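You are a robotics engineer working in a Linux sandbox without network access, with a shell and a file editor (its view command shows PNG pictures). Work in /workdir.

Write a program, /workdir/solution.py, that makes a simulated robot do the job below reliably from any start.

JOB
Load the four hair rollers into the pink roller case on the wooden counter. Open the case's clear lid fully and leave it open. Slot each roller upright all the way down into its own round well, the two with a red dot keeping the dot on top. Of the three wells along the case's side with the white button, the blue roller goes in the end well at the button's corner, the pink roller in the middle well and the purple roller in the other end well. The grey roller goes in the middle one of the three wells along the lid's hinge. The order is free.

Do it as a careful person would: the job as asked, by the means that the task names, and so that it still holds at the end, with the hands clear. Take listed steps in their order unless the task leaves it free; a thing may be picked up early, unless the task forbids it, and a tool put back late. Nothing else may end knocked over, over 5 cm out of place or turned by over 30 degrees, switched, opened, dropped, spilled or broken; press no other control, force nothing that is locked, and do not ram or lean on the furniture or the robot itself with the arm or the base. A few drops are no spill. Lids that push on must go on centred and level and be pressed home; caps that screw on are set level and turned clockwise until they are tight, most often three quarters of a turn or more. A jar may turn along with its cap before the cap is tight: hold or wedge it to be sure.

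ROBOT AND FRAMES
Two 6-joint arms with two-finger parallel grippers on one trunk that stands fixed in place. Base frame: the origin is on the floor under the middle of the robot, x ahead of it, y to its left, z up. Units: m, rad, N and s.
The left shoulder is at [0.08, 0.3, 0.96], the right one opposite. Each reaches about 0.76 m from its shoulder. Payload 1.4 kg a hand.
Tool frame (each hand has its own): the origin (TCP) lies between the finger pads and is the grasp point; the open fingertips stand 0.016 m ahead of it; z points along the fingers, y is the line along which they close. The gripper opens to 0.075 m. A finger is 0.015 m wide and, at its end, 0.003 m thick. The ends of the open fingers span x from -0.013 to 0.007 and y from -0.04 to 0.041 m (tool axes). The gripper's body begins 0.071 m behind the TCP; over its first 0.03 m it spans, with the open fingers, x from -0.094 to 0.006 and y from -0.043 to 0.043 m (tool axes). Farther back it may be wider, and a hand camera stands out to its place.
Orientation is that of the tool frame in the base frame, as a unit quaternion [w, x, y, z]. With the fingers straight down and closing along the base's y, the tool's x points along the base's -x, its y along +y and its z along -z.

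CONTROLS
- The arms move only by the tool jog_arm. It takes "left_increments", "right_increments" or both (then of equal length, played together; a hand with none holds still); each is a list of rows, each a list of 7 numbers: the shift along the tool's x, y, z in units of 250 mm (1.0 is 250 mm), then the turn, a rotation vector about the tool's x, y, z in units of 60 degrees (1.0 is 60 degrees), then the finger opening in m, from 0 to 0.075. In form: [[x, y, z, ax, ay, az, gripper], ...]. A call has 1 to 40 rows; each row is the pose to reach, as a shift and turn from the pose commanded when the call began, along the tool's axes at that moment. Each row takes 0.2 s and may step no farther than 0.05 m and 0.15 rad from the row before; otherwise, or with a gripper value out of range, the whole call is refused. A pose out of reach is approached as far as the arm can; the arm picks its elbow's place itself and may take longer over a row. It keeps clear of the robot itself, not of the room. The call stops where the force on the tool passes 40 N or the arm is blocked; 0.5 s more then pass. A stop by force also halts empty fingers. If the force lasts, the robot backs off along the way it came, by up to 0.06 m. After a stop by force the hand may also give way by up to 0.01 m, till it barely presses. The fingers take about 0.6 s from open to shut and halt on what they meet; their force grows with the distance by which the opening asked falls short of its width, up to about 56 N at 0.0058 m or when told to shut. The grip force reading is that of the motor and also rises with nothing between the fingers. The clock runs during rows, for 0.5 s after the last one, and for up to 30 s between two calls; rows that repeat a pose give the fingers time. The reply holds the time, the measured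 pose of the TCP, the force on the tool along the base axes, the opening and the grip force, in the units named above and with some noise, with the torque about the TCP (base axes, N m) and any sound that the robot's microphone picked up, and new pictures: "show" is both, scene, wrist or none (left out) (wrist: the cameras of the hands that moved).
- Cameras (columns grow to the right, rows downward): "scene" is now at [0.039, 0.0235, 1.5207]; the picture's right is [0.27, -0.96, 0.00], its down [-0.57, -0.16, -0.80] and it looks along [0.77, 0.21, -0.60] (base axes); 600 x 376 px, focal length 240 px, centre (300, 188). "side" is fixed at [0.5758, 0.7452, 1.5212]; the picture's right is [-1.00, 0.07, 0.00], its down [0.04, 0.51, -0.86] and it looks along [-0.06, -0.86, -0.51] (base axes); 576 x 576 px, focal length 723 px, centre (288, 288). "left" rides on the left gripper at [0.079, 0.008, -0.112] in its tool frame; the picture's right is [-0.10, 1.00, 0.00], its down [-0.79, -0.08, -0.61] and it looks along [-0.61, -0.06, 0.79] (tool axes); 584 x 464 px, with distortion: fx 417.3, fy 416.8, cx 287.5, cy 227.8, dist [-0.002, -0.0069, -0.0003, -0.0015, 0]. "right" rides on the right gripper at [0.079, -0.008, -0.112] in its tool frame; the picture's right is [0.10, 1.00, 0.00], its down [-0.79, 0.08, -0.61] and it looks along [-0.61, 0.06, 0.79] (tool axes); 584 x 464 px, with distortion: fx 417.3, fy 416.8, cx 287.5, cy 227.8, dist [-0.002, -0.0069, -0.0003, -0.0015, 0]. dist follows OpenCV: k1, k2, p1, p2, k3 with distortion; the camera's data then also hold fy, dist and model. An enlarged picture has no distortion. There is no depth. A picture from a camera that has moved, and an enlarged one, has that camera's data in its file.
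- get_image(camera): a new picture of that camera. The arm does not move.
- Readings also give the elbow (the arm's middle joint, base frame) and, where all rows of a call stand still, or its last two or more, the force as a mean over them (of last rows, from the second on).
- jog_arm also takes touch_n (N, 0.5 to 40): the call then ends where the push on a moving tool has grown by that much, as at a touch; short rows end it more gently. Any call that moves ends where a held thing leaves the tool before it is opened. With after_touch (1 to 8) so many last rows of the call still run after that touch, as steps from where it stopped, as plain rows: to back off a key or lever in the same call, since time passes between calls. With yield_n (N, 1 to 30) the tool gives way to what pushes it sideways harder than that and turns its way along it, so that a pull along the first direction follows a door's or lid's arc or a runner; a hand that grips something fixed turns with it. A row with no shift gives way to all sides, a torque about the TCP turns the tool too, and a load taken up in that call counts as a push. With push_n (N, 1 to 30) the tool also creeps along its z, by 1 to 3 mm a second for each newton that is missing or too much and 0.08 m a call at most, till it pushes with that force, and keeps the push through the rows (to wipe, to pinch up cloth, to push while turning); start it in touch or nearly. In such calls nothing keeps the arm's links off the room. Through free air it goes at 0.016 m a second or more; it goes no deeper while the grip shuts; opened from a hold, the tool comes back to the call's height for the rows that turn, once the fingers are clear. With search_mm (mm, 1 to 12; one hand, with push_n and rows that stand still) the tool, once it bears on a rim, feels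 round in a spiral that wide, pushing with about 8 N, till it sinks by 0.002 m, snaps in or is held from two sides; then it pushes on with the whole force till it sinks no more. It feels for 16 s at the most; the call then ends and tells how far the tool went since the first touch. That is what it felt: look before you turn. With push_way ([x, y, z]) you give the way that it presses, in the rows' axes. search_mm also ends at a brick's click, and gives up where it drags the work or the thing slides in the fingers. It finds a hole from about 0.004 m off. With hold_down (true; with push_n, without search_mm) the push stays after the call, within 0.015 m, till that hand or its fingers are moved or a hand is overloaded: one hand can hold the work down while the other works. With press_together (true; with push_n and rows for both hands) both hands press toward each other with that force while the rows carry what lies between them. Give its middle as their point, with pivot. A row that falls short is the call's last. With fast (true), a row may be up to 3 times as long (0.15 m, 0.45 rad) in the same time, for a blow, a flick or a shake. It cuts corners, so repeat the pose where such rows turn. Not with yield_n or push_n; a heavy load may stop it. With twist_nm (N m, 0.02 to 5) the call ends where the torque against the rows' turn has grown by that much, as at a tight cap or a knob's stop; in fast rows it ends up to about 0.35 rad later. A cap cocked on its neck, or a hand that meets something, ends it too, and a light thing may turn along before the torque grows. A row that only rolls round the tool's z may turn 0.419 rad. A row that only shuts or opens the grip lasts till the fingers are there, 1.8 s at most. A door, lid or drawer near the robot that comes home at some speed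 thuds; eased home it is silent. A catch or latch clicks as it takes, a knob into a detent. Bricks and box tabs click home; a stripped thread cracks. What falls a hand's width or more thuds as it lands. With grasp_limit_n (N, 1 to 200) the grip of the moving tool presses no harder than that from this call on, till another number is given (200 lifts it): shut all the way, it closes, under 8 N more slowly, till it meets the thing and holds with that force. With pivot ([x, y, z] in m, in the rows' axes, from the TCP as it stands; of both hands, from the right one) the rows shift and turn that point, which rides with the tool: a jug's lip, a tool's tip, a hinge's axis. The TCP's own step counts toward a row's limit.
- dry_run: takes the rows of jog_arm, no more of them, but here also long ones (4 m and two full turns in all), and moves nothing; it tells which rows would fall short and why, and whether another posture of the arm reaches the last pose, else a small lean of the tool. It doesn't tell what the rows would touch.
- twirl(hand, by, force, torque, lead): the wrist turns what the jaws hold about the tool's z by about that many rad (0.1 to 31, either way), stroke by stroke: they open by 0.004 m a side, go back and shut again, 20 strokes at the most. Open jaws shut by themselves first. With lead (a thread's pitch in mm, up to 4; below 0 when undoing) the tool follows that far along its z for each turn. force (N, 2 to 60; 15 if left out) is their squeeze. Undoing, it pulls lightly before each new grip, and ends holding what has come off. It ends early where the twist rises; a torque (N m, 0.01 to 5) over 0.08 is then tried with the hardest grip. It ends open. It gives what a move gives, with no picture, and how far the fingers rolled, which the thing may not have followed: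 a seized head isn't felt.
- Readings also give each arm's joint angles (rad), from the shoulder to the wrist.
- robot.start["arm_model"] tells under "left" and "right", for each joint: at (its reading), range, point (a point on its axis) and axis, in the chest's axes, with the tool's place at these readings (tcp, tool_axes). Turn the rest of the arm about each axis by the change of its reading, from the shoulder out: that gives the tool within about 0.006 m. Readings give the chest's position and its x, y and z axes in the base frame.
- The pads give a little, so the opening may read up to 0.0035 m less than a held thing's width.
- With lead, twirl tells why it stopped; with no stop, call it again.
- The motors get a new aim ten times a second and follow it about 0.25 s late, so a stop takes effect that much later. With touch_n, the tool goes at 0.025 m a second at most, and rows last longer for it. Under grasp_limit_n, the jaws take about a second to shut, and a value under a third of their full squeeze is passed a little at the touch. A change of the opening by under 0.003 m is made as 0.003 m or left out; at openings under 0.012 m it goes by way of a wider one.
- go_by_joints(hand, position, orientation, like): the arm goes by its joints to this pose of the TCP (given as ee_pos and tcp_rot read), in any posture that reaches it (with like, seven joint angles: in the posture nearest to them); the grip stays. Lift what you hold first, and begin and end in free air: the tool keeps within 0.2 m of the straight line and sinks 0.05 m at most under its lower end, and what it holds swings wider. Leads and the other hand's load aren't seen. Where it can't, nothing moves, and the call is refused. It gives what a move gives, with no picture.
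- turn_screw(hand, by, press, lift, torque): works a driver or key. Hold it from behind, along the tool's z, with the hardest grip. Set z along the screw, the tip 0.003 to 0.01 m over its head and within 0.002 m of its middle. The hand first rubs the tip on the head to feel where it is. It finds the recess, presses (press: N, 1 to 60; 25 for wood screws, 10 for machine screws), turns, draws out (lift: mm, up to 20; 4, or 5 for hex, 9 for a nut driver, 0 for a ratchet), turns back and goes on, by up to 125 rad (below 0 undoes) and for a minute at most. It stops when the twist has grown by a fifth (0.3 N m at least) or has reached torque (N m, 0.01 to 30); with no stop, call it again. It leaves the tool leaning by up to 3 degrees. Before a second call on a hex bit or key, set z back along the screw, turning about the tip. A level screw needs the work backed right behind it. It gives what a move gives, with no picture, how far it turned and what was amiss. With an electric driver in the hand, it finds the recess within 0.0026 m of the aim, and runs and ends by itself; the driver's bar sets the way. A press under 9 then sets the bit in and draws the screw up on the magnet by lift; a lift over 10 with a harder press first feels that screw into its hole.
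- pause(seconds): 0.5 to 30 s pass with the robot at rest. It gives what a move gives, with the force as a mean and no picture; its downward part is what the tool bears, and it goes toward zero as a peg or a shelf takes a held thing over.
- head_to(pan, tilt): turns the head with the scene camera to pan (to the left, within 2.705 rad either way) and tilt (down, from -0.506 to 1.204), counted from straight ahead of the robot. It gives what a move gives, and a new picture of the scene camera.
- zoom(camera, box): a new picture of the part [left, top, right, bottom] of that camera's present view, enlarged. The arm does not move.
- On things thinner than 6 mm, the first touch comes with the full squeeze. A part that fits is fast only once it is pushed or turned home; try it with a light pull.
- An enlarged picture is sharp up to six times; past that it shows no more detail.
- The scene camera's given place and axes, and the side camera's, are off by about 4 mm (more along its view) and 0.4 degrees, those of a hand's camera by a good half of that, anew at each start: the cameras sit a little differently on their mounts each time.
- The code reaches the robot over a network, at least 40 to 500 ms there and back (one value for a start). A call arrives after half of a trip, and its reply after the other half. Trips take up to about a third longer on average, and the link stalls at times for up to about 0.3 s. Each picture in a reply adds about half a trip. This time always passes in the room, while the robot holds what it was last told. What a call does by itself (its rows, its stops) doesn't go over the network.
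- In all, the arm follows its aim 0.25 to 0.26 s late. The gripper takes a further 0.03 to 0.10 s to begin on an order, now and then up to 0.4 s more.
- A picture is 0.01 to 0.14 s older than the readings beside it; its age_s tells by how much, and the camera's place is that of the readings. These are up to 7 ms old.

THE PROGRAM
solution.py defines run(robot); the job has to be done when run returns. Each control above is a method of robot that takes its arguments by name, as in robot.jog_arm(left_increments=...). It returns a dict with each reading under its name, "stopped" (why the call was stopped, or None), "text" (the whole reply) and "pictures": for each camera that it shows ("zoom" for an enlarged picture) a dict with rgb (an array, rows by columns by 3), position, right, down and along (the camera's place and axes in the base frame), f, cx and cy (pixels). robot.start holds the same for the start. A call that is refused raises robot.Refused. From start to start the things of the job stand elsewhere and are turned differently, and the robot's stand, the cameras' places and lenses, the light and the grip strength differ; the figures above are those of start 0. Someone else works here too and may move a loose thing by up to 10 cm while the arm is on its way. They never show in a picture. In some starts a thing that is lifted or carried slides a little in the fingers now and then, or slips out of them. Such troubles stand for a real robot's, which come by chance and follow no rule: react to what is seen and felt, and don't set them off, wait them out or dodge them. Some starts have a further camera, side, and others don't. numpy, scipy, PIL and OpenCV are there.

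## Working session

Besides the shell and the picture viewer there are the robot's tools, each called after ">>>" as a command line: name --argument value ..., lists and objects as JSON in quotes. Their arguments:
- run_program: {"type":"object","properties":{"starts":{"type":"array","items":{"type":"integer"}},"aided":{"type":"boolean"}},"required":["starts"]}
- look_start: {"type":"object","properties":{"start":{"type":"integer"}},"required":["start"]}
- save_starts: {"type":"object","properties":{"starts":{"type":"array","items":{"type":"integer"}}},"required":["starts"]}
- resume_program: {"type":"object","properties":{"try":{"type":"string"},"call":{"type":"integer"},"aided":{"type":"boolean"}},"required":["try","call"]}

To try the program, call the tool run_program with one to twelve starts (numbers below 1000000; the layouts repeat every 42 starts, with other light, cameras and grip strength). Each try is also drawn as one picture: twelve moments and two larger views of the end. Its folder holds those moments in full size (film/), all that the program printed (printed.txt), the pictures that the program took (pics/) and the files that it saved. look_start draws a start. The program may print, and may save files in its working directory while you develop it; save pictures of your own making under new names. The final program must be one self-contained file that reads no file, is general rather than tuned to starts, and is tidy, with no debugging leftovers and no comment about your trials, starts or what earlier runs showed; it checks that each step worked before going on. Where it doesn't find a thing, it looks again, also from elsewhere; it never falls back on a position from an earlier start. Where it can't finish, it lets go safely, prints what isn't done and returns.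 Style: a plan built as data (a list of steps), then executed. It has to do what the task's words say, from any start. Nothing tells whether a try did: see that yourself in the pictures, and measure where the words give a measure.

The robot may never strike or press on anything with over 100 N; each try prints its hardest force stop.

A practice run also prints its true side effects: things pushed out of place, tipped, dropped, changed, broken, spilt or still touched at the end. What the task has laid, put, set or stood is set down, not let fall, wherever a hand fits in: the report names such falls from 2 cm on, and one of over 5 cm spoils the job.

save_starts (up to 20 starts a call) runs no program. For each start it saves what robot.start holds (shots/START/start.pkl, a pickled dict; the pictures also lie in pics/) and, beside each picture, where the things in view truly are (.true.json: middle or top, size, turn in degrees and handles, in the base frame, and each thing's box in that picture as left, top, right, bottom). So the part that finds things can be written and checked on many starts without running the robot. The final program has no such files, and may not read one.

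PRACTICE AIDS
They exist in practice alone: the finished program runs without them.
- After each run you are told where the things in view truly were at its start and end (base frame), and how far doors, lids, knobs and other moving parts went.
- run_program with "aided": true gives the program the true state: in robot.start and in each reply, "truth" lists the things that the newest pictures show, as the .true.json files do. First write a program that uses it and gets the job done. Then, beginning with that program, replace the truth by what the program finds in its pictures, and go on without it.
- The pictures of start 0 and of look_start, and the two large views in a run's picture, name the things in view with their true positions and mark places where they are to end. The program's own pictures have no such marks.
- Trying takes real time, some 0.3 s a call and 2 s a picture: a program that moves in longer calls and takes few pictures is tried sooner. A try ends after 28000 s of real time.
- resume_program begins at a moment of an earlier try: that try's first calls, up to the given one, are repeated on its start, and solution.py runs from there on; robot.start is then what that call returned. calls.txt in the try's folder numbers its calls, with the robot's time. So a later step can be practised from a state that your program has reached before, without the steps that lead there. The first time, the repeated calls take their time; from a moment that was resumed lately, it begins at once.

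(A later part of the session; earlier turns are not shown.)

```bash
cd /workdir; cat src/b_arm.py; cat src/c_pic.py
```

```text
# ---------------------------------------------------------------- arms

JOINTS = [0, 1, 3, 4, 5, 6]
FRICTION_LAG = np.array([0.003, 0.0135, 0.0085, 0.008, 0.006, 0.0055])
BACKLASH = np.array([0.002, 0.0, 0.0, 0.0, 0.0015, 0.0018])
# Expected size of: six joint offsets, shift and tilt of the arm's foot, shift and turn of the camera's mount.
ERROR_SIZE = np.r_[0.012, 0.02, 0.02, 0.06, 0.04, 0.05, 0.015, 0.012, 0.006, 0.01, 0.012, [0.0025] * 3, [0.004] * 3]


class Kinematics:
    """Forward and inverse kinematics of one arm, from the model that the robot gives."""

    def __init__(self, start, side):
        model, chest = start["arm_model"][side], np.array(start["chest position"])
        self.at, self.limits = np.array(model["at"])[JOINTS], np.array(model["range"])[JOINTS]
        self.points, self.axes = np.array(model["point"])[JOINTS] + chest, unit(np.array(model["axis"])[JOINTS])
        self.home = Pose(np.array(model["tcp"]) + chest, Rotation.from_matrix(np.array(model["tool_axes"]).T).as_matrix())
        points, axes = self.points, self.axes
        wrist = points[5] + axes[5] * (np.cross(points[4] - points[5], axes[4]) @ np.cross(axes[5], axes[4]))
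        self.wrist = self.home.into(wrist)
        self.links = np.linalg.norm(np.diff([points[1], points[2], points[3], wrist], axis=0), axis=1)
        self.foot = np.r_[points[0, :2], points[1, 2]]
        self.shoulder = np.linalg.norm(points[1] - self.foot)
        self.signs = np.sign([axes[0, 2], 1, 1, 1, -axes[4] @ self.home.R[:, 0], axes[5] @ self.home.R[:, 2]])
        self.zeros = np.zeros(6)
        self.zeros = self.at - self.solve(self.home)[0]

    def solve(self, pose):
        """Joint angles for a pose, and how much of the arm's length is left over."""
        w = pose.out(self.wrist) - self.foot
        azimuth = np.arctan2(w[1], w[0])
        c, s = np.cos(azimuth), np.sin(azimuth)
        x, y, z = pose.R.T @ np.array([[c, -s, 0], [s, c, 0], [0, 0, 1]])
        slope = np.arctan2(z[2], z[0])
        upper, fore, hand = self.links
        a, b = np.hypot(w[0], w[1]) - self.shoulder - hand * np.cos(slope), w[2] - hand * np.sin(slope)
        span = np.hypot(a, b)
        bend = np.arccos(np.clip((span ** 2 - upper ** 2 - fore ** 2) / (2 * upper * fore), -1, 1))
        lift = np.arctan2(b, a) + np.arctan2(fore * np.sin(bend), upper + fore * np.cos(bend))
        level = np.array([z[2], 0, -z[0]])
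        angles = [azimuth, -lift, bend, lift - bend - slope, np.arcsin(np.clip(z[1], -1, 1)),
                  np.arctan2(-y @ level, x @ level)]
        return self.zeros + self.signs * angles, upper + fore - span

    def forward(self, joints):
        p, R = np.zeros(3), np.eye(3)
        for point, axis, angle in zip(self.points, self.axes, joints - self.at):
            step = turn(axis * angle)
            p, R = p + R @ (point - step @ point), R @ step
        return Pose(p, R) @ self.home


class Hand:
    """One arm with its gripper and camera. It is told true poses and makes up for reading errors and friction."""

    def __init__(self, robot, side):
        self.robot, self.side = robot, side
        self.outward = 1 if side == "left" else -1
        self.model = Kinematics(robot.start, side)
        self.errors = np.zeros(len(ERROR_SIZE))
        self.fixes = []
        self.lag, self.slack = np.zeros(6), np.zeros(6)
        self.opening = OPEN
        self.joints = None
        self.note(robot.start)
        self.mount = self.reading.inverse() @ Picture(robot.start["pictures"][side]).given

    def note(self, reply):
        w, x, y, z = reply[self.side + "_tcp_rot"]
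        self.reading = Pose(np.array(reply[self.side + "_ee_pos"]), Rotation.from_quat([x, y, z, w]).as_matrix())
        joints = self.model.solve(self.reading)[0]
        if self.joints is not None:
            self.slack = np.clip(self.slack - (joints - self.joints), -BACKLASH, BACKLASH)
        self.joints = joints
        self.gap = reply[self.side + "_finger_gap"]
        self.force = np.array(reply[self.side + "_wrist_force"])

    # -- calibration

    def foot_error(self, errors):
        tilt = turn([errors[9], errors[10], 0])
        return Pose(self.model.foot - tilt @ self.model.foot + errors[6:9], tilt)

    def true_pose(self, joints, slack=0.0, errors=None):
        errors = self.errors if errors is None else errors
        return self.foot_error(errors) @ self.model.forward(joints + slack + errors[:6])

    def true_mount(self, errors=None):
        return self.mount.nudged((self.errors if errors is None else errors)[11:])

    @property
    def pose(self):
        return self.true_pose(self.joints, self.slack)

    @property
    def camera(self):
        return self.pose @ self.true_mount()

    def learn(self, camera, information):
        """Take in where the hand camera was seen to be, and fit the arm's errors to all such fixes."""
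        lever = np.eye(6)
        lever[:3, 3:] = np.cross(np.eye(3), 0.15 * camera.R[:, 2])
        floor = lever @ np.diag(np.r_[[0.0008] * 3, [0.003] * 3] ** 2) @ lever.T
        weight = np.linalg.cholesky(np.linalg.inv(np.linalg.inv(information + np.eye(6)) + floor)).T
        self.fixes = self.fixes[:5] + self.fixes[5:][-9:] + [(self.joints, self.slack, camera, weight)]

        def misfit(x):
            errors = x * ERROR_SIZE
            mount = self.true_mount(errors)
            parts = [w @ (self.true_pose(q, slack, errors) @ mount).minus(seen) for q, slack, seen, w in self.fixes]
            at_home = self.true_pose(self.model.at, 0.0, errors).p - self.model.home.p
            return np.concatenate(parts + [x, at_home / 0.007])

        self.errors = least_squares(misfit, self.errors / ERROR_SIZE, max_nfev=6).x * ERROR_SIZE

    def joints_for(self, pose):
        joints, spare = self.model.solve(self.foot_error(self.errors).inverse() @ pose)
        return joints - self.errors[:6], spare

    def reaches(self, pose, spare_wanted=0.008):
        joints, spare = self.joints_for(pose)
        spare = min(spare, self.model.solve(self.model.forward(joints))[1])
        room = np.minimum(joints - self.model.limits[:, 0], self.model.limits[:, 1] - joints)
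        return spare > spare_wanted and room.min() > 0.06

    # -- motion

    def move(self, *waypoints, opening=None, step=0.03, rest=0, loaded=False, **options):
        """Go through true poses in straight lines. While loaded, the command keeps its lead over the arm."""
        if opening is not None:
            self.opening = opening
        poses = []
        for a, b in zip((self.pose,) + waypoints, waypoints):
            poses += between(a, b, step, min(0.09, 6 * step))
        reply = None
        for first in range(0, len(poses), 30):
            reply = self.follow(poses[first:first + 30], rest, loaded, options)
            if reply["stopped"]:
                break
        return reply

    def follow(self, poses, rest, loaded, options):
        actual, slack, lag = self.joints + self.slack, self.slack, self.lag
        lead = lag - np.clip(lag, -FRICTION_LAG, FRICTION_LAG) if loaded else np.zeros(6)
        lag = lag - lead
        commands = [self.model.forward(self.joints + self.lag)]
        for pose in poses:
            wanted = self.joints_for(pose)[0]
            lag = np.clip(lag + 8 * (wanted - actual), -FRICTION_LAG, FRICTION_LAG)
            slack = np.clip(slack - 8 * (wanted - actual), -BACKLASH, BACKLASH)
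            actual, aim = wanted, wanted - slack + lag + lead
            commands += between(commands[-1], self.model.forward(aim), 0.048, 0.145)
        origin = commands[0].inverse()
        rows = [[*(d.p / 0.25), *(turn_vector(d.R) / np.radians(60)), self.opening]
                for d in (origin @ command for command in commands[1:] + commands[-1:] * rest)]
        reply = self.jog(rows[:40], **options)
        self.lag = aim - self.joints
        if reply["stopped"]:
            self.lag = np.zeros(6)
        elif not loaded:
            self.lag = np.clip(self.lag, -1.6 * FRICTION_LAG, 1.6 * FRICTION_LAG)
        return reply

    def jog(self, rows, **options):
        reply = self.robot.jog_arm(**{self.side + "_increments": [[float(v) for v in row] for row in rows]}, **options)
        self.note(reply)
        return reply

    def settle(self, pose, tolerance=0.002, tries=3):
        for _ in range(tries):
            if np.linalg.norm(self.pose.p - pose.p) > tolerance:
                self.move(pose, step=0.006, rest=1)

    def grip(self, opening, **options):
        self.opening = opening
        return self.jog([[0, 0, 0, 0, 0, 0, opening]] * 3, **options)

    def look(self):
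        picture = Picture(self.robot.get_image(camera=self.side)["pictures"][self.side])
        picture.pose = self.camera
        return picture


# ---------------------------------------------------------------- pictures

class Picture:
    """A camera picture with the best known pose of its camera."""

    def __init__(self, data):
        self.data, self.rgb = data, np.asarray(data["rgb"])
        axes = np.array([data["right"], data["down"], data["along"]]).T
        self.given = self.pose = Pose(np.array(data["position"], float), Rotation.from_matrix(axes).as_matrix())
        self.height, self.width = self.rgb.shape[:2]
        self.f = data["f"]
        self.scale = np.array([data["f"], data.get("fy", data["f"])])
        self.centre = np.array([data["cx"], data["cy"]])

    def project(self, points, pose=None):
        local = (pose or self.pose).into(points)
        depth = np.maximum(local[..., 2], 0.01)
        x, y = local[..., 0] / depth, local[..., 1] / depth
        if self.data.get("dist") is not None:
            k1, k2, p1, p2, k3 = self.data["dist"]
            r2 = np.minimum(x * x + y * y, 1.5)
            gain = 1 + r2 * (k1 + r2 * (k2 + r2 * k3))
            x, y = (x * gain + 2 * p1 * x * y + p2 * (r2 + 2 * x * x), y * gain + p1 * (r2 + 2 * y * y) + 2 * p2 * x * y)
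        return self.centre + self.scale * np.stack([x, y], -1)

    def rays(self, pixels):
        flat = (np.asarray(pixels, float) - self.centre) / self.scale
        return unit(np.concatenate([flat, np.ones_like(flat[..., :1])], -1) @ self.pose.R.T)

    def on_level(self, pixels, height):
        rays = self.rays(pixels)
        return self.pose.p + rays * ((height - self.pose.p[2]) / rays[..., 2:])

    def shows(self, pixels, border=2):
        return ((pixels > border) & (pixels < [self.width - 1 - border, self.height - 1 - border])).all(-1)
```

```bash
cd /workdir; cat dev/rec.py dev/rims0.py dev/e4.py dev/mont.py
```

```text
import pickle, sys, time
class Rec:
    """development only: records every call"""
    def __init__(s, robot): s._r=robot; s.start=robot.start; s.Refused=robot.Refused; s.log=[]; s.last=robot.start
    def __getattr__(s, name):
        f=getattr(s._r,name)
        def g(**k):
            o=f(**k); s.last=o
            s.log.append((name,k,{a:(b if a!='pictures' else {c:{x:y for x,y in p.items() if x!='rgb'} for c,p in b.items()}) for a,b in o.items()}))
            return o
        return g
_out=open('out.txt','w'); _notes=[]
np.set_printoptions(precision=4,suppress=True,linewidth=200)
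def say(*a):
    print(f'[{len(REC.log)}]',*a,file=_out,flush=True)
def truth(name,o=None):
    return [t for t in (o or REC.last).get('truth',[]) if t['name']==name]
def wrap(body):
    def run(robot):
        global REC
        REC=Rec(robot)
        try: body(REC)
        finally: pickle.dump((robot.start,REC.log,_notes),open('log.pkl','wb'))
    return run
import numpy as np, cv2
from scipy.spatial.transform import Rotation as Rot
from scipy.optimize import least_squares
from scipy.ndimage import map_coordinates
def cam_RT(c): return np.array([c['right'],c['down'],c['along']]).T, np.array(c['position'],float)
def project(c,R,t,P):
    X=(P-t)@R; x=X[...,0]/X[...,2]; y=X[...,1]/X[...,2]
    if 'dist' in c:
        k1,k2,p1,p2,k3=c['dist']; r2=x*x+y*y; g=1+k1*r2+k2*r2*r2+k3*r2**3
        x,y=x*g+2*p1*x*y+p2*(r2+2*x*x), y*g+p1*(r2+2*y*y)+2*p2*x*y
    return np.stack([c['cx']+c['f']*x,c['cy']+c.get('fy',c['f'])*y],-1)
def rim_model(y0,r=0.0215,z=0.907,n=48):
    a=np.arange(n)*2*np.pi/n; P=[];T=[]
    for x in (0.684,0.736):
        for y in (-0.06,0,0.06):
            P.append(np.c_[x+r*np.cos(a),y0+y+r*np.sin(a),np.full(n,z)]); T.append(np.c_[-np.sin(a),np.cos(a),0*a])
    return np.vstack(P),np.vstack(T)
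def ridge(rgb,w):
    g=rgb[...,1].astype(np.float32)
    g=np.log(g+20)
    return cv2.GaussianBlur(g,(0,0),max(0.6,w*0.35))-cv2.GaussianBlur(g,(0,0),max(1.8,w*1.2))
def fit_rims(c,P,T,R=None,t=None,rng=60,sig=(0.01,0.1),verbose=False):
    R0,t0=cam_RT(c)
    if R is None: R,t=R0,t0
    dist=np.linalg.norm(P.mean(0)-t); w=0.0018*c['f']/dist
    rg=ridge(c['rgb'],w); H,W=rg.shape
    sc=np.clip(rg,0,0.08); sc=cv2.GaussianBlur(sc,(0,0),1.5); sc-=cv2.GaussianBlur(sc,(0,0),8)
    best=(-1e9,)
    pad=cv2.copyMakeBorder(sc,rng,rng,rng,rng,cv2.BORDER_CONSTANT,value=0)
    for roll in np.radians(np.arange(-6,6.1,1.5)):
      for s in (-0.012,-0.006,0,0.006,0.012):
        R1=R@Rot.from_rotvec([0,0,roll]).as_matrix(); t1=t+s*R[:,2]
        uv=project(c,R1,t1,P); ok=(uv[:,0]>0)&(uv[:,0]<W-1)&(uv[:,1]>0)&(uv[:,1]<H-1)
        tm=np.zeros((H,W),np.float32); ij=np.round(uv[ok]).astype(int); np.add.at(tm,(ij[:,1],ij[:,0]),1)
        m=cv2.matchTemplate(pad,tm,cv2.TM_CCORR); _,v,_,loc=cv2.minMaxLoc(m)
        if v>best[0]: best=(v,uv[ok]+np.array(loc)-rng,ok)
    def pose(x): return Rot.from_rotvec(x[3:]).as_matrix()@R, t+x[:3]
    pri=lambda x: np.r_[x[:3]/sig[0],x[3:]/sig[1]]
    x=least_squares(lambda x: np.r_[(project(c,*pose(x),P[best[2]])-best[1]).ravel()/5,pri(x)],np.zeros(6)).x
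    for k in (6,4,3,2,2):
        uv=project(c,*pose(x),P); tv=project(c,*pose(x),P+1e-4*T)-uv; tv/=np.linalg.norm(tv,axis=1)[:,None]; nv=np.c_[-tv[:,1],tv[:,0]]
        s=np.arange(-k,k+.01,0.25); Q=uv[:,None]+s[None,:,None]*nv[:,None]
        v=map_coordinates(rg,[Q[...,1],Q[...,0]],order=3,cval=0)
        i=v.argmax(1); vm=v.max(1); ok=(i>0)&(i<len(s)-1)&(vm>0.02)
        wt=np.sqrt(np.clip(vm[ok]/0.1,0,1)); tg=uv[ok]+s[i[ok],None]*nv[ok]
        r=least_squares(lambda x: np.r_[wt*((project(c,*pose(x),P[ok])-tg)*nv[ok]).sum(1)/0.5,pri(x)],x,loss='cauchy'); x=r.x
    res=((project(c,*pose(x),P[ok])-tg)*nv[ok]).sum(1)
    return *pose(x), int((abs(res)<0.8).sum()), float(np.median(abs(res)))
def draw(c,R,t,P,name,sc=2):
    im=cv2.resize(c['rgb'][...,::-1],None,fx=sc,fy=sc,interpolation=cv2.INTER_CUBIC)
    for u,v in project(c,R,t,P): cv2.circle(im,(int(round((u+.5)*sc-.5)),int(round((v+.5)*sc-.5))),1,(0,255,0),-1)
    cv2.imwrite(name,im)

def quickfix(h,y0,first=False,learn=True):
    pic=h.look(); P,T=rim_model(y0); P=P+[XOFF[0],0,0]
    try: R,t,n,m=fit_rims(pic.data,P,T,pic.pose.R,pic.pose.p,rng=70 if first else 20)
    except Exception as e: say('nofix',e); return
    cam=Pose(t,R); d=cam.minus(pic.pose)
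    dt=(cam@h.true_mount().inverse()).p-h.pose.p
    say('fix',h.side,n,'dtcp',(dt*1000).round(1),np.degrees(d[3:]).round(2))
    _notes.append((len(REC.log),pic.pose.p,pic.pose.R,h.pose.p,h.pose.R))
    if n>120 and learn: h.learn(cam,np.diag([1e7]*3+[1e6]*3))
    return dt
XOFF=[0]
def park(h): h.move(Pose(np.array([0.42,0.3*h.outward,0.99]),tool_axes(0,20)))
def calibrate(h,y0):
    s=h.outward
    h.move(Pose(np.array([0.42,0.3*s,0.97]),tool_axes(0,15)))
    for i,(p,a) in enumerate([((0.52,y0+0.12*s,1.03),(-22*s,38,0)),((0.50,y0-0.02*s,1.0),(5*s,45,0)),((0.58,y0+0.03*s,1.0),(-25*s,50,25*s))]):
        h.move(Pose(np.array(p),tool_axes(*a)),rest=1); quickfix(h,y0,i==0)
    say((h.errors*1000).round(1))
def lidpt(y0,local,alpha):
    return np.array([0.772,y0,0.96])+turn([0,np.radians(alpha),0])@np.array(local)
def lid_now(robot):
    o=robot.get_image(camera='scene'); t=truth('heated roller set lid',o)
    return (t[0]["now"],t[0]["pivot"]) if t else None
def rollers(o):
    return [t for t in o['truth'] if t['name'] in('heated roller','hair curler')]
def body(robot):
    y0=truth('heated roller set lid',robot.start)[0]['pivot'][1]
    o=robot.head_to(pan=0.0,tilt=0.75); sc=Picture(o['pictures']['scene'])
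    def zs(P,w):
        u,v=sc.project(np.array(P)); return robot.zoom(camera='scene',box=[int(u-w/2),int(v-w*.3133),int(u+w/2),int(v+w*.3133)])
    zs((0.62,y0,0.88),220); zs((0.69,y0,0.9),100)
    rs=rollers(o); hv=sorted([r for r in rs if r['name']=='heated roller'],key=lambda r:r['centre'][1])
    pos={'grey':hv[0],'purple':hv[1],'pink':[r for r in rs if r['size'][0]==0.03][0],'blue':[r for r in rs if r['size'][0]==0.034][0]}
    L=Hand(robot,'left'); calibrate(L,y0); park(L)
    h=Hand(robot,'right'); calibrate(h,y0)
    gap=0.068
    def hook(alpha,pitch,back=0.0,low=0.0):
        R=tool_axes(12,pitch,90); tip=lidpt(y0,(-0.129-back,0,-0.046-low),alpha)
        lower=-np.sign(R[2,1])
        return Pose(tip-R@np.array([0,lower*gap/2,0.016]),R)
    pre=hook(0,58,0.025,0.0)
    h.move(pre.shifted([-0.02,0,0.05]),opening=gap); h.move(pre,rest=1); quickfix(h,y0)
    h.move(hook(0,58,0.002,0.004),step=0.005)
    for als in (range(0,31,5),range(35,56,5),range(60,76,5)):
        h.move(*[hook(a,58+a*0.2) for a in als],step=0.006,rest=1,loaded=True)
        say('lid',lid_now(robot),'err',(h.pose.minus(hook(als[-1],58+als[-1]*.2))*1000).round(1),'F',h.force,'lag',(h.lag*1000).round())
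    h.move(h.pose.shifted([-0.09,-0.02,0.0]),step=0.015)
    def ramp(alpha):
        R=tool_axes(12,85+(alpha-65)*0.25); return Pose(lidpt(y0,(-0.128,-0.05,-0.072),alpha)-R@np.array([-0.0223,0,-0.004]),R)
    h.move(ramp(62).shifted([-0.07,0,0]),opening=0.0); zs((0.72,y0,1.03),130); h.move(ramp(62),step=0.015)
    for als in (range(65,91,5),(95,100),(103,),(106,),(109,),(112,)):
        h.move(*[ramp(a) for a in als],step=0.006,rest=1,loaded=True)
        say(als[-1],'lid',lid_now(robot),'err',(h.pose.minus(ramp(als[-1]))*1000).round(1),'F',h.force,'lag',(h.lag*1000).round())
    h.move(h.pose.shifted([-0.12,-0.03,-0.01]),opening=OPEN); park(h)
    l=lid_now(robot); say(l); XOFF[0]=l[1][0]-0.772; zs((0.72,y0,1.03),130)
    for name,h,well,pitch,azp,azw,ahead in (('grey',h,(0.736,0),71,30,23,0.007),('pink',h,(0.684,0),60,20,25,0.004),('blue',h,(0.684,-0.06),55,5,20,0.004),('purple',L,(0.684,0.06),56,-15,-22,0.004)):
        R=tool_axes(azp,pitch); c=np.array(pos[name]['centre']); G=Pose(c+[0,0,0.018]-R[:,2]*ahead,R)
        back=-heading(azp)
        h.move(G.shifted(back*0.06+[0,0,0.09]),opening=OPEN); h.move(G.shifted(back*0.05+[0,0,0.01]),step=0.015,rest=1); quickfix(h,y0,learn=False)
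        h.move(G,step=0.01,rest=1); h.settle(G); quickfix(h,y0,learn=False)
        o=h.grip(0.0,grasp_limit_n=18); say(name,'gap',h.gap,o[h.side+'_grip_force']); quickfix(h,y0,learn=False)
        h.move(G.shifted([0,0,0.09]),step=0.015); quickfix(h,y0,learn=False)
        W=np.array([well[0]+XOFF[0],y0+well[1],0.885]); R=tool_axes(azw,pitch); S=Pose(W+[0,0,0.048]-R[:,2]*ahead,R)
        say('reach',[h.joints_for(S.shifted([0,0,z]))[1].round(4) for z in (0,0.03,0.05)])
        h.move(S.shifted([-0.03,0,0.055])); h.move(S.shifted([0,0,0.04]),step=0.01,rest=1); quickfix(h,y0)
        corr=np.zeros(3)
        for k in range(3):
            h.move(S.shifted(corr+[0,0,0.030]),step=0.005,rest=1); quickfix(h,y0,learn=False)
            t=min(rollers(REC.last),key=lambda r:np.linalg.norm(r['centre']-h.pose.p)); e=np.array(t['centre'])-W-[0,0,0.06]
            say('hover',t['centre'],t['tilt'],'e',e*1000,'model',(h.pose.p-S.p-corr-[0,0,0.03])*1000,'gap',h.gap)
            if k==0: robot.zoom(camera=h.side,box=[146,0,438,232])
            if np.hypot(*e[:2])<0.0012: break
            corr=h.pose.p-e-S.p-[0,0,0.03]
        for z in (0.015,0.0,-0.006):
            h.move(S.shifted(corr+[0,0,z]),step=0.005,rest=1,loaded=True); quickfix(h,y0,learn=False)
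            t=min(rollers(REC.last),key=lambda r:np.linalg.norm(r['centre']-h.pose.p))
            say('down',z,t['centre'],t['tilt'],'model',((h.pose.p-S.p-corr-[0,0,z])*1000).round(1),h.force)
        h.grip(0.05); h.move(h.pose.shifted(-R[:,2]*0.03+[0,0,0.03]),step=0.01); h.move(h.pose.shifted(-heading(azw)*0.08+[0,0,0.02])); park(h)
        zs((0.69,y0,0.92),100)
run=wrap(body)
import sys
from PIL import Image, ImageDraw
# mont.py out cols scale files...
out,cols,sc=sys.argv[1],int(sys.argv[2]),float(sys.argv[3]); fs=sys.argv[4:]
ims=[Image.open(f).convert('RGB') for f in fs]
ims=[m.resize((int(m.width*sc),int(m.height*sc)),Image.LANCZOS) for m in ims]
w=max(m.width for m in ims); h=max(m.height for m in ims)
W=Image.new('RGB',(w*cols,h*((len(ims)+cols-1)//cols)))
for i,m in enumerate(ims):
    ImageDraw.Draw(m).text((3,3),fs[i].split('/')[-1],fill=(255,255,0)); W.paste(m,(w*(i%cols),h*(i//cols)))
W.save(out)
```

```bash
cd /workdir; cat runs/007_start0/out.txt | cut -c1-220; ls runs/007_start0/pics/*.png | xargs -n1 basename | tr '\n' ' '
```

```text
[6] fix left 255 dtcp [  3.8   3.3 -11. ] [-1.38  4.13  1.97]
[8] fix left 262 dtcp [ 2.6  3.3 -2.2] [ 0.36  0.11 -0.35]
[10] fix left 177 dtcp [-1.1 -2.1 -0.6] [ 0.09  0.27 -0.15]
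[10] [ -5.    1.7   5.9  55.7 -30.7  56.3  15.    5.7  -2.9   9.8  -4.9  -2.9  -0.6   2.4   2.4  -2.2  -0.2]
[14] fix right 266 dtcp [-3.8 -0.3  1.1] [ 0.17 -0.13  0.01]
[16] fix right 272 dtcp [ 0.5  1.2 -2.4] [-0.5  -0.21 -0.04]
[18] fix right 196 dtcp [-0.9 -0.6 -0.4] [-0.03  0.14  0.27]
[18] [ -0.9  10.7   2.2  -3.3  -7.1   4.7  -1.4  -2.4   0.9  -5.3 -11.6   1.3   1.4  -1.7  -1.7  -3.2  -0.5]
[21] fix right 214 dtcp [-0.7  0.3 -2. ] [-0.2   0.33  0.11]
[24] lid (17.9, [0.772, -0.01, 0.96]) err [ -3.9  -2.9 -20.3 -28.5  54.9   5.5] F [-5.2 -2.  -4.8] lag [ -3. -22. -12. -34.  13.   0.]
[26] lid (52.9, [0.772, -0.01, 0.96]) err [-2.6  1.   5.6  0.9 -8.6  4.8] F [-7.6 -3.2 -4.1] lag [ -6.  17. -18. -16.  -1.  -2.]
[28] lid (72.8, [0.772, -0.01, 0.96]) err [-1.6  1.8  6.1  4.2 -8.  12.9] F [-14.2  -5.7  -6.4] lag [ -6.  21. -10.  -2.   6.  -2.]
[34] 90 lid (90.4, [0.772, -0.01, 0.96]) err [-1.4  0.3  0.3 -3.2  6.7  1.6] F [-7.8 -2.1 -1.2] lag [ -4.  20. -10.   1.  -5.  -6.]
[36] 100 lid (100.8, [0.772, -0.01, 0.96]) err [ 0.5  0.2 -0.2 -1.6  0.7  4.9] F [-8.  -3.3 -0.7] lag [-3. 18. -5.  5.  0. -5.]
[38] 103 lid (103.8, [0.772, -0.01, 0.96]) err [ 0.7  0.3 -0.6 -2.2  7.9 -1.9] F [-15.4  -5.5  -2.9] lag [ -4.  13.   6. -10.   4.  -6.]
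[40] 106 lid (105.0, [0.774, -0.01, 0.96]) err [ 0.4  0.1 -0.5 -5.2  7.9  5.1] F [-10.8  -4.3  -3.1] lag [ -2.  11.   3. -28.   1.  -5.]
[42] 109 lid (105.0, [0.776, -0.01, 0.96]) err [-1.5  0.1 -1.  -1.6  5.6 -0.3] F [-12.2  -2.9  -2.4] lag [ -4.  22. -22. -17.   5.  -7.]
[44] 112 lid (105.0, [0.781, -0.01, 0.96]) err [ 0.5  0.1 -1.  -5.8  5.5 -4.7] F [-9.9 -3.4 -1.8] lag [ -5.  16.  -9. -16. -12.  -3.]
[47] (104.8, [0.772, -0.01, 0.96])
[51] fix right 79 dtcp [ 19.4 -14.3  12.1] [-0.01 -3.13 -1.1 ]
[54] fix right 47 dtcp [110.9  14.5  20.5] [-5.37 -1.99 -5.69]
[55] grey gap 0.0348 15.9
[56] fix right 46 dtcp [103.6  12.9  19.2] [-5.75 -2.18 -4.19]
[58] fix right 55 dtcp [-2.9 -3.2 -0.8] [-0.22  0.16  0.29]
[58] reach [np.float64(0.0096), np.float64(0.0031), np.float64(-0.0021)]
[61] fix right 91 dtcp [-0.9  0.2 -2.2] [-0.22  0.46 -0.3 ]
[63] fix right 145 dtcp [-0.6 -0.6 -3. ] [-0.01  0.52 -0.65]
[63] hover [0.734, -0.011, 0.938] 2 e [-2. -1. -7.] model [-0.668  -0.7419 -4.9664] gap 0.0348
[66] fix right 71 dtcp [-0.2  0.3 -2.6] [-0.15  0.47 -0.81]
[66] hover [0.737, -0.01, 0.951] 1 e [1. 0. 6.] model [-0.0292  0.0615  5.6964] gap 0.0348
[68] fix right 85 dtcp [ 0.6 -0.3 -3.4] [-0.06  0.39  0.7 ]
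[68] down 0.015 [0.739, -0.009, 0.937] 2 model [1.9 2.2 7.4] [14.3  5.2  0.2]
[70] fix right 69 dtcp [-29.9  39.6  -0.1] [ 0.76 -0.38 19.86]
[70] down 0.0 [0.745, -0.008, 0.937] 4 model [ 6.5  1.8 20.2] [3.1 2.2 2.6]
[72] fix right 90 dtcp [ 1.1 -6.4  0.8] [-0.13 -1.52 -1.8 ]
[72] down -0.006 [0.743, -0.009, 0.937] 3 model [ 4.8  1.2 24.8] [-1.1 -0.3  3.8]
[80] fix right 138 dtcp [ 1.2 -3.3  5.5] [-0.24  1.67 -1.24]
[83] fix right 83 dtcp [ 2.  -2.2 18. ] [-0.84  1.02 -1.54]
[84] pink gap 0.0288 16.5
[85] fix right 74 dtcp [  8.5 -27.    8.2] [  0.47   4.33 -11.08]
[87] fix right 155 dtcp [-1.3 -0.1 -0.6] [-0.01  0.17  0.05]
[87] reach [np.float64(0.018), np.float64(0.0091), np.float64(0.0023)]
[90] fix right 116 dtcp [-1.4 -0.1 -1.2] [-0.14  0.34 -0.19]
[92] fix right 176 dtcp [-1.5 -0.7 -2.3] [-0.11  0.37 -0.25]
[92] hover [0.682, -0.011, 0.926] 1 e [ -2.  -1. -19.] model [ -1.6255  -0.9394 -15.3421] gap 0.0288
[95] fix right 153 dtcp [-1.1 -0.7 -1.5] [-0.05  0.34 -0.09]
[95] hover [0.684, -0.01, 0.943] 0 e [ 0.  0. -2.] model [-0.8446 -0.2923 -2.7062] gap 0.0288
[97] fix right 182 dtcp [-1.  -1.4 -1.6] [-0.03  0.44 -0.18]
[97] down 0.015 [0.685, -0.011, 0.931] 0 model [-0.2  0.1 -0.3] [3.9 2.2 1.3]
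[99] fix right 116 dtcp [-1.2 -0.7 -1.5] [-0.05  0.43  0.48]
[99] down 0.0 [0.685, -0.01, 0.915] 1 model [-0.1  0.2 -1. ] [5.6 3.4 1.8]
[101] fix right 115 dtcp [-1.  -0.7 -0.2] [0.09 0.24 0.34]
[101] down -0.006 [0.685, -0.01, 0.915] 1 model [0.5 0.3 3.7] [-13.9  -5.9  -1.2]
[109] fix right 225 dtcp [-4.1 -5.3 -1.8] [ 0.17 -0.72 -0.89]
[111] fix right 194 dtcp [ 0.1 -0.6  4.4] [-0.06  1.3  -0.21]
[112] blue gap 0.0328 14.8
[113] fix right 208 dtcp [0.7 3.7 3.9] [-0.15  1.07  0.13]
[115] fix right 130 dtcp [-1.3 -1.9  0.3] [0.35 0.27 0.26]
[115] reach [np.float64(0.0216), np.float64(0.0117), np.float64(0.0043)]
[118] fix right 142 dtcp [-0.9 -0.5 -0.6] [0.06 0.17 0.05]
[120] fix right 144 dtcp [-0.7 -0.  -1.2] [ 0.06  0.32 -0.02]
[120] hover [0.684, -0.069, 0.947] 1 e [0. 1. 2.] model [0.8039 1.2347 3.6326] gap 0.0328
[123] fix right 144 dtcp [-0.8  0.2 -1.4] [ 0.04  0.33 -0.17]
[123] down 0.015 [0.682, -0.07, 0.924] 1 model [-0.7  0.3 -3.5] [7.1 2.9 0.8]
[125] fix right 132 dtcp [-1.3  0.2 -1.2] [ 0.03  0.38 -0.42]
[125] down 0.0 [0.683, -0.069, 0.915] 0 model [-0.4  0.5  2.2] [8.  4.2 0.4]
[127] fix right 130 dtcp [-0.9  0.1  0.1] [-0.02  0.15 -0.24]
[127] down -0.006 [0.684, -0.069, 0.915] 0 model [1.  1.4 6.5] [-0.2  0.6  4.1]
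[135] fix left 192 dtcp [0.9 3.9 1.6] [-0.25  0.4   1.27]
[137] fix left 159 dtcp [-6.5 -1.3  7.5] [0.61 2.26 0.5 ]
[138] purple gap 0.0352 15.1
[139] fix left 218 dtcp [2.1 4.8 5.5] [-0.49  2.97  2.46]
[141] fix left 186 dtcp [-3.5  0.1  0.3] [-0.24  0.19  0.2 ]
[141] reach [np.float64(0.0303), np.float64(0.0203), np.float64(0.0127)]
[144] fix left 113 dtcp [-2.6  1.  -1. ] [0.09 0.19 0.41]
[146] fix left 121 dtcp [-2.4  1.7 -2.5] [0.02 0.31 0.03]
[146] hover [0.679, 0.051, 0.939] 1 e [-5.  1. -6.] model [-1.7278 -0.1251 -3.6728] gap 0.0348
[149] fix left 112 dtcp [-2.3  2.2 -0.6] [ 0.06  0.47 -0.28]
[149] hover [0.686, 0.049, 0.951] 2 e [ 2. -1.  6.] model [ 1.9269 -1.1967  5.137 ] gap 0.0348
[151] fix left 112 dtcp [-2.8  1.7 -2.7] [0.06 0.46 0.24]
[151] hover [0.685, 0.05, 0.937] 1 e [ 1.  0. -8.] model [ 0.9593 -0.2374 -6.6364] gap 0.0348
[153] fix left 115 dtcp [-1.9  2.7 -2.6] [-0.14  0.29  0.06]
[153] down 0.015 [0.686, 0.05, 0.937] 2 model [ 0.7 -0.7  8. ] [15.4 -6.3  1.8]
[155] fix left 113 dtcp [-1.4  2.3 -0. ] [-0.17  0.12  0.1 ]
[155] down 0.0 [0.696, 0.045, 0.938] 6 model [ 9.2 -4.5 21. ] [ 5.6 -2.7  4.5]
[157] fix left 110 dtcp [-0.9  3.2  1.9] [-0.05 -0.18  0.08]
[157] down -0.006 [0.694, 0.046, 0.937] 6 model [ 7.1 -5.1 24.9] [-6.4  3.   3.9]
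000_left.png 000_right.png 000_scene.png 000_side.png 001_scene.png 002_zoom.png 003_zoom.png 006_left.png 009_left.png 011_left.png 016_right.png 019_right.png 021_right.png 025_right.png 029_scene.png 031_scene.png 033_scene.png 037_zoom.png 041_scene.png 043_scene.png 045_scene.png 047_scene.png 049_scene.png 051_scene.png 055_scene.png 056_zoom.png 060_right.png 063_right.png 066_right.png 068_right.png 072_right.png 074_right.png 075_zoom.png 078_right.png 080_right.png 082_right.png 085_right.png 091_zoom.png 094_right.png 098_right.png 100_right.png 103_right.png 106_right.png 108_right.png 109_zoom.png 112_right.png 114_right.png 116_right.png 118_right.png 124_zoom.png 128_right.png 130_right.png 133_right.png 135_right.png 138_right.png 141_right.png 142_zoom.png 144_right.png 146_right.png 148_right.png 154_zoom.png 157_left.png 160_left.png 162_left.png 164_left.png 168_left.png 170_left.png 171_zoom.png 173_left.png 175_left.png 177_left.png 179_left.png 182_left.png 187_zoom.png 
```

```bash
cd /workdir; P=runs/007_start0/pics; python dev/mont.py view/m1.png 2 1.0 $P/001_scene.png $P/002_zoom.png $P/003_zoom.png $P/037_zoom.png $P/056_zoom.png $P/187_zoom.png; python dev/mont.py view/m2.png 3 0.85 $P/060_right.png $P/063_right.png $P/066_right.png $P/068_right.png $P/072_right.png $P/074_right.png $P/075_zoom.png $P/078_right.png $P/080_right.png
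```

```text
(no output)
```

View /workdir/view/m1.png

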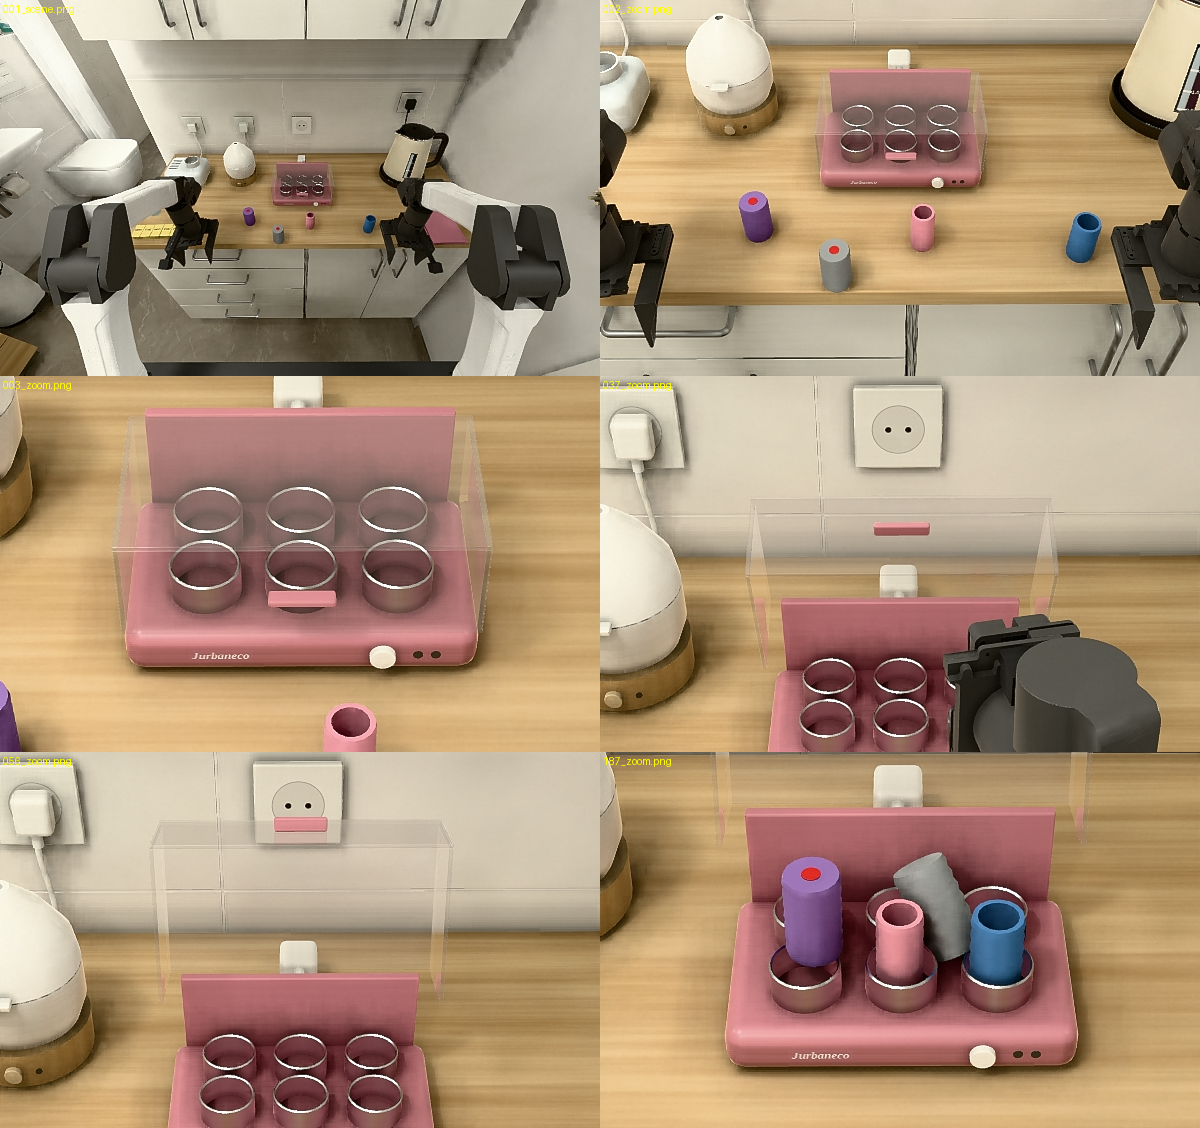

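View /workdir/view/m2.png

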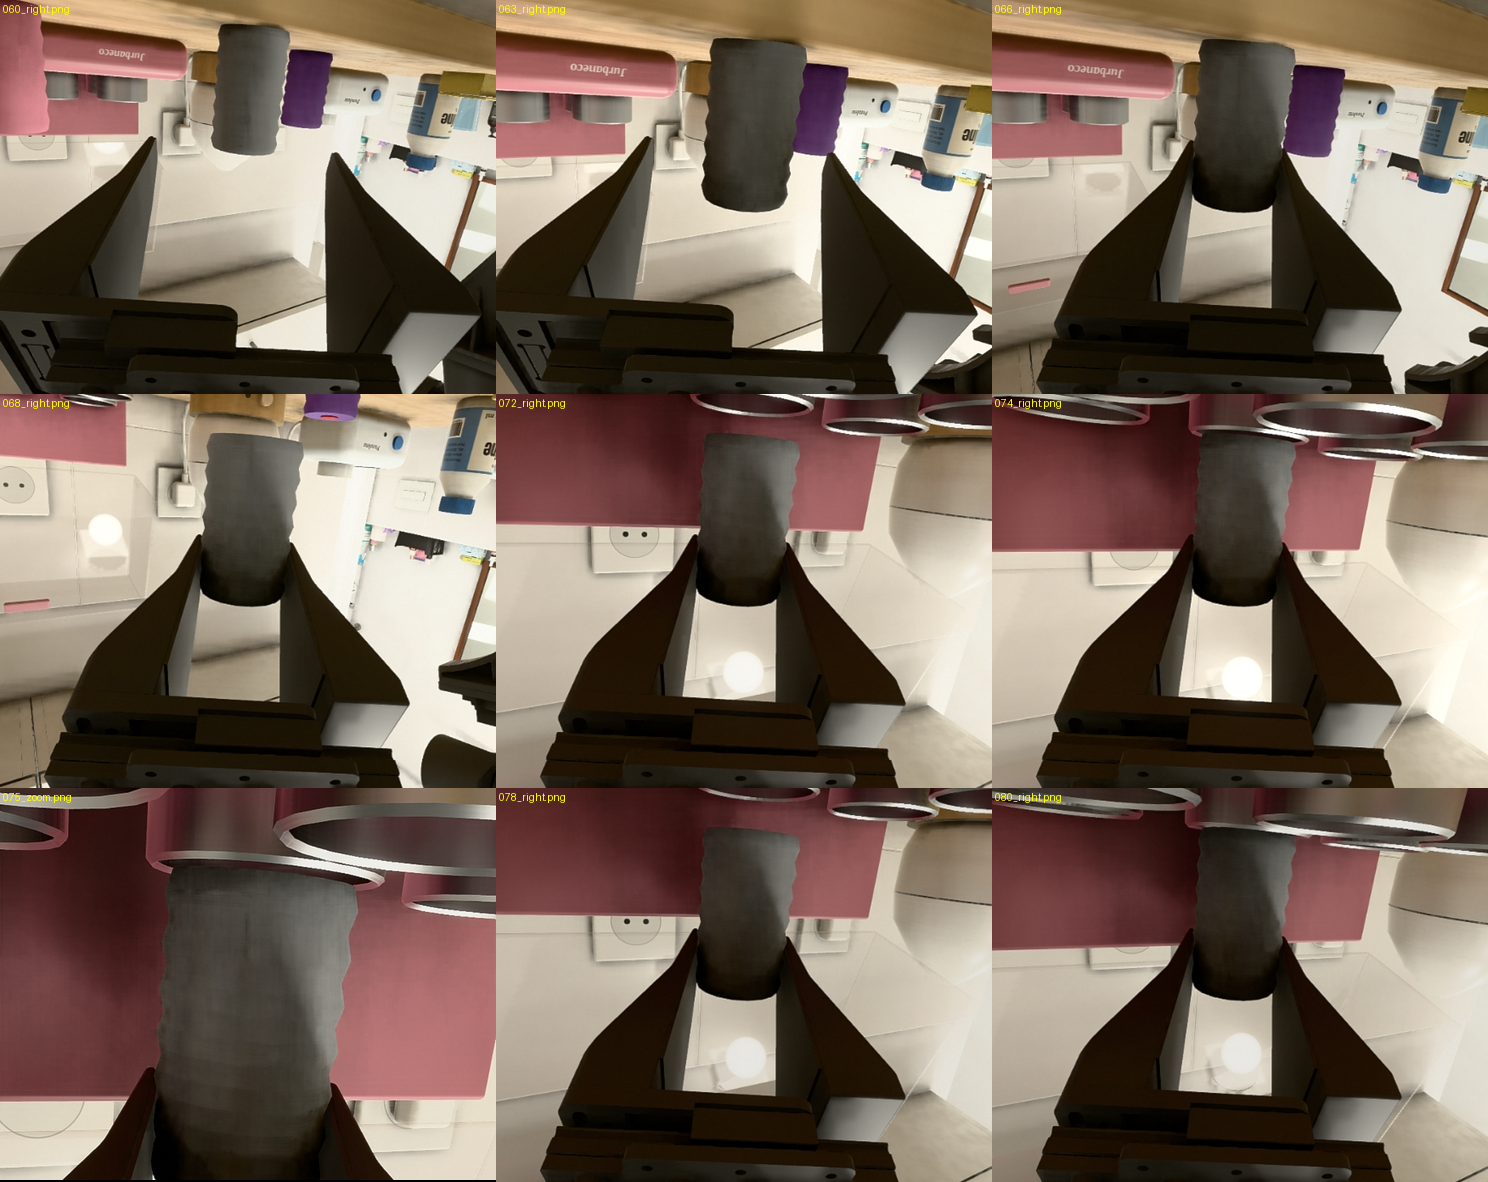

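```bash
cd /workdir; P=runs/007_start0/pics; python dev/mont.py view/m2.png 4 0.7 $P/094_right.png $P/100_right.png $P/108_right.png $P/112_right.png $P/128_right.png $P/133_right.png $P/141_right.png $P/144_right.png $P/157_left.png $P/162_left.png $P/170_left.png $P/175_left.png
```

```text
(no output)
```

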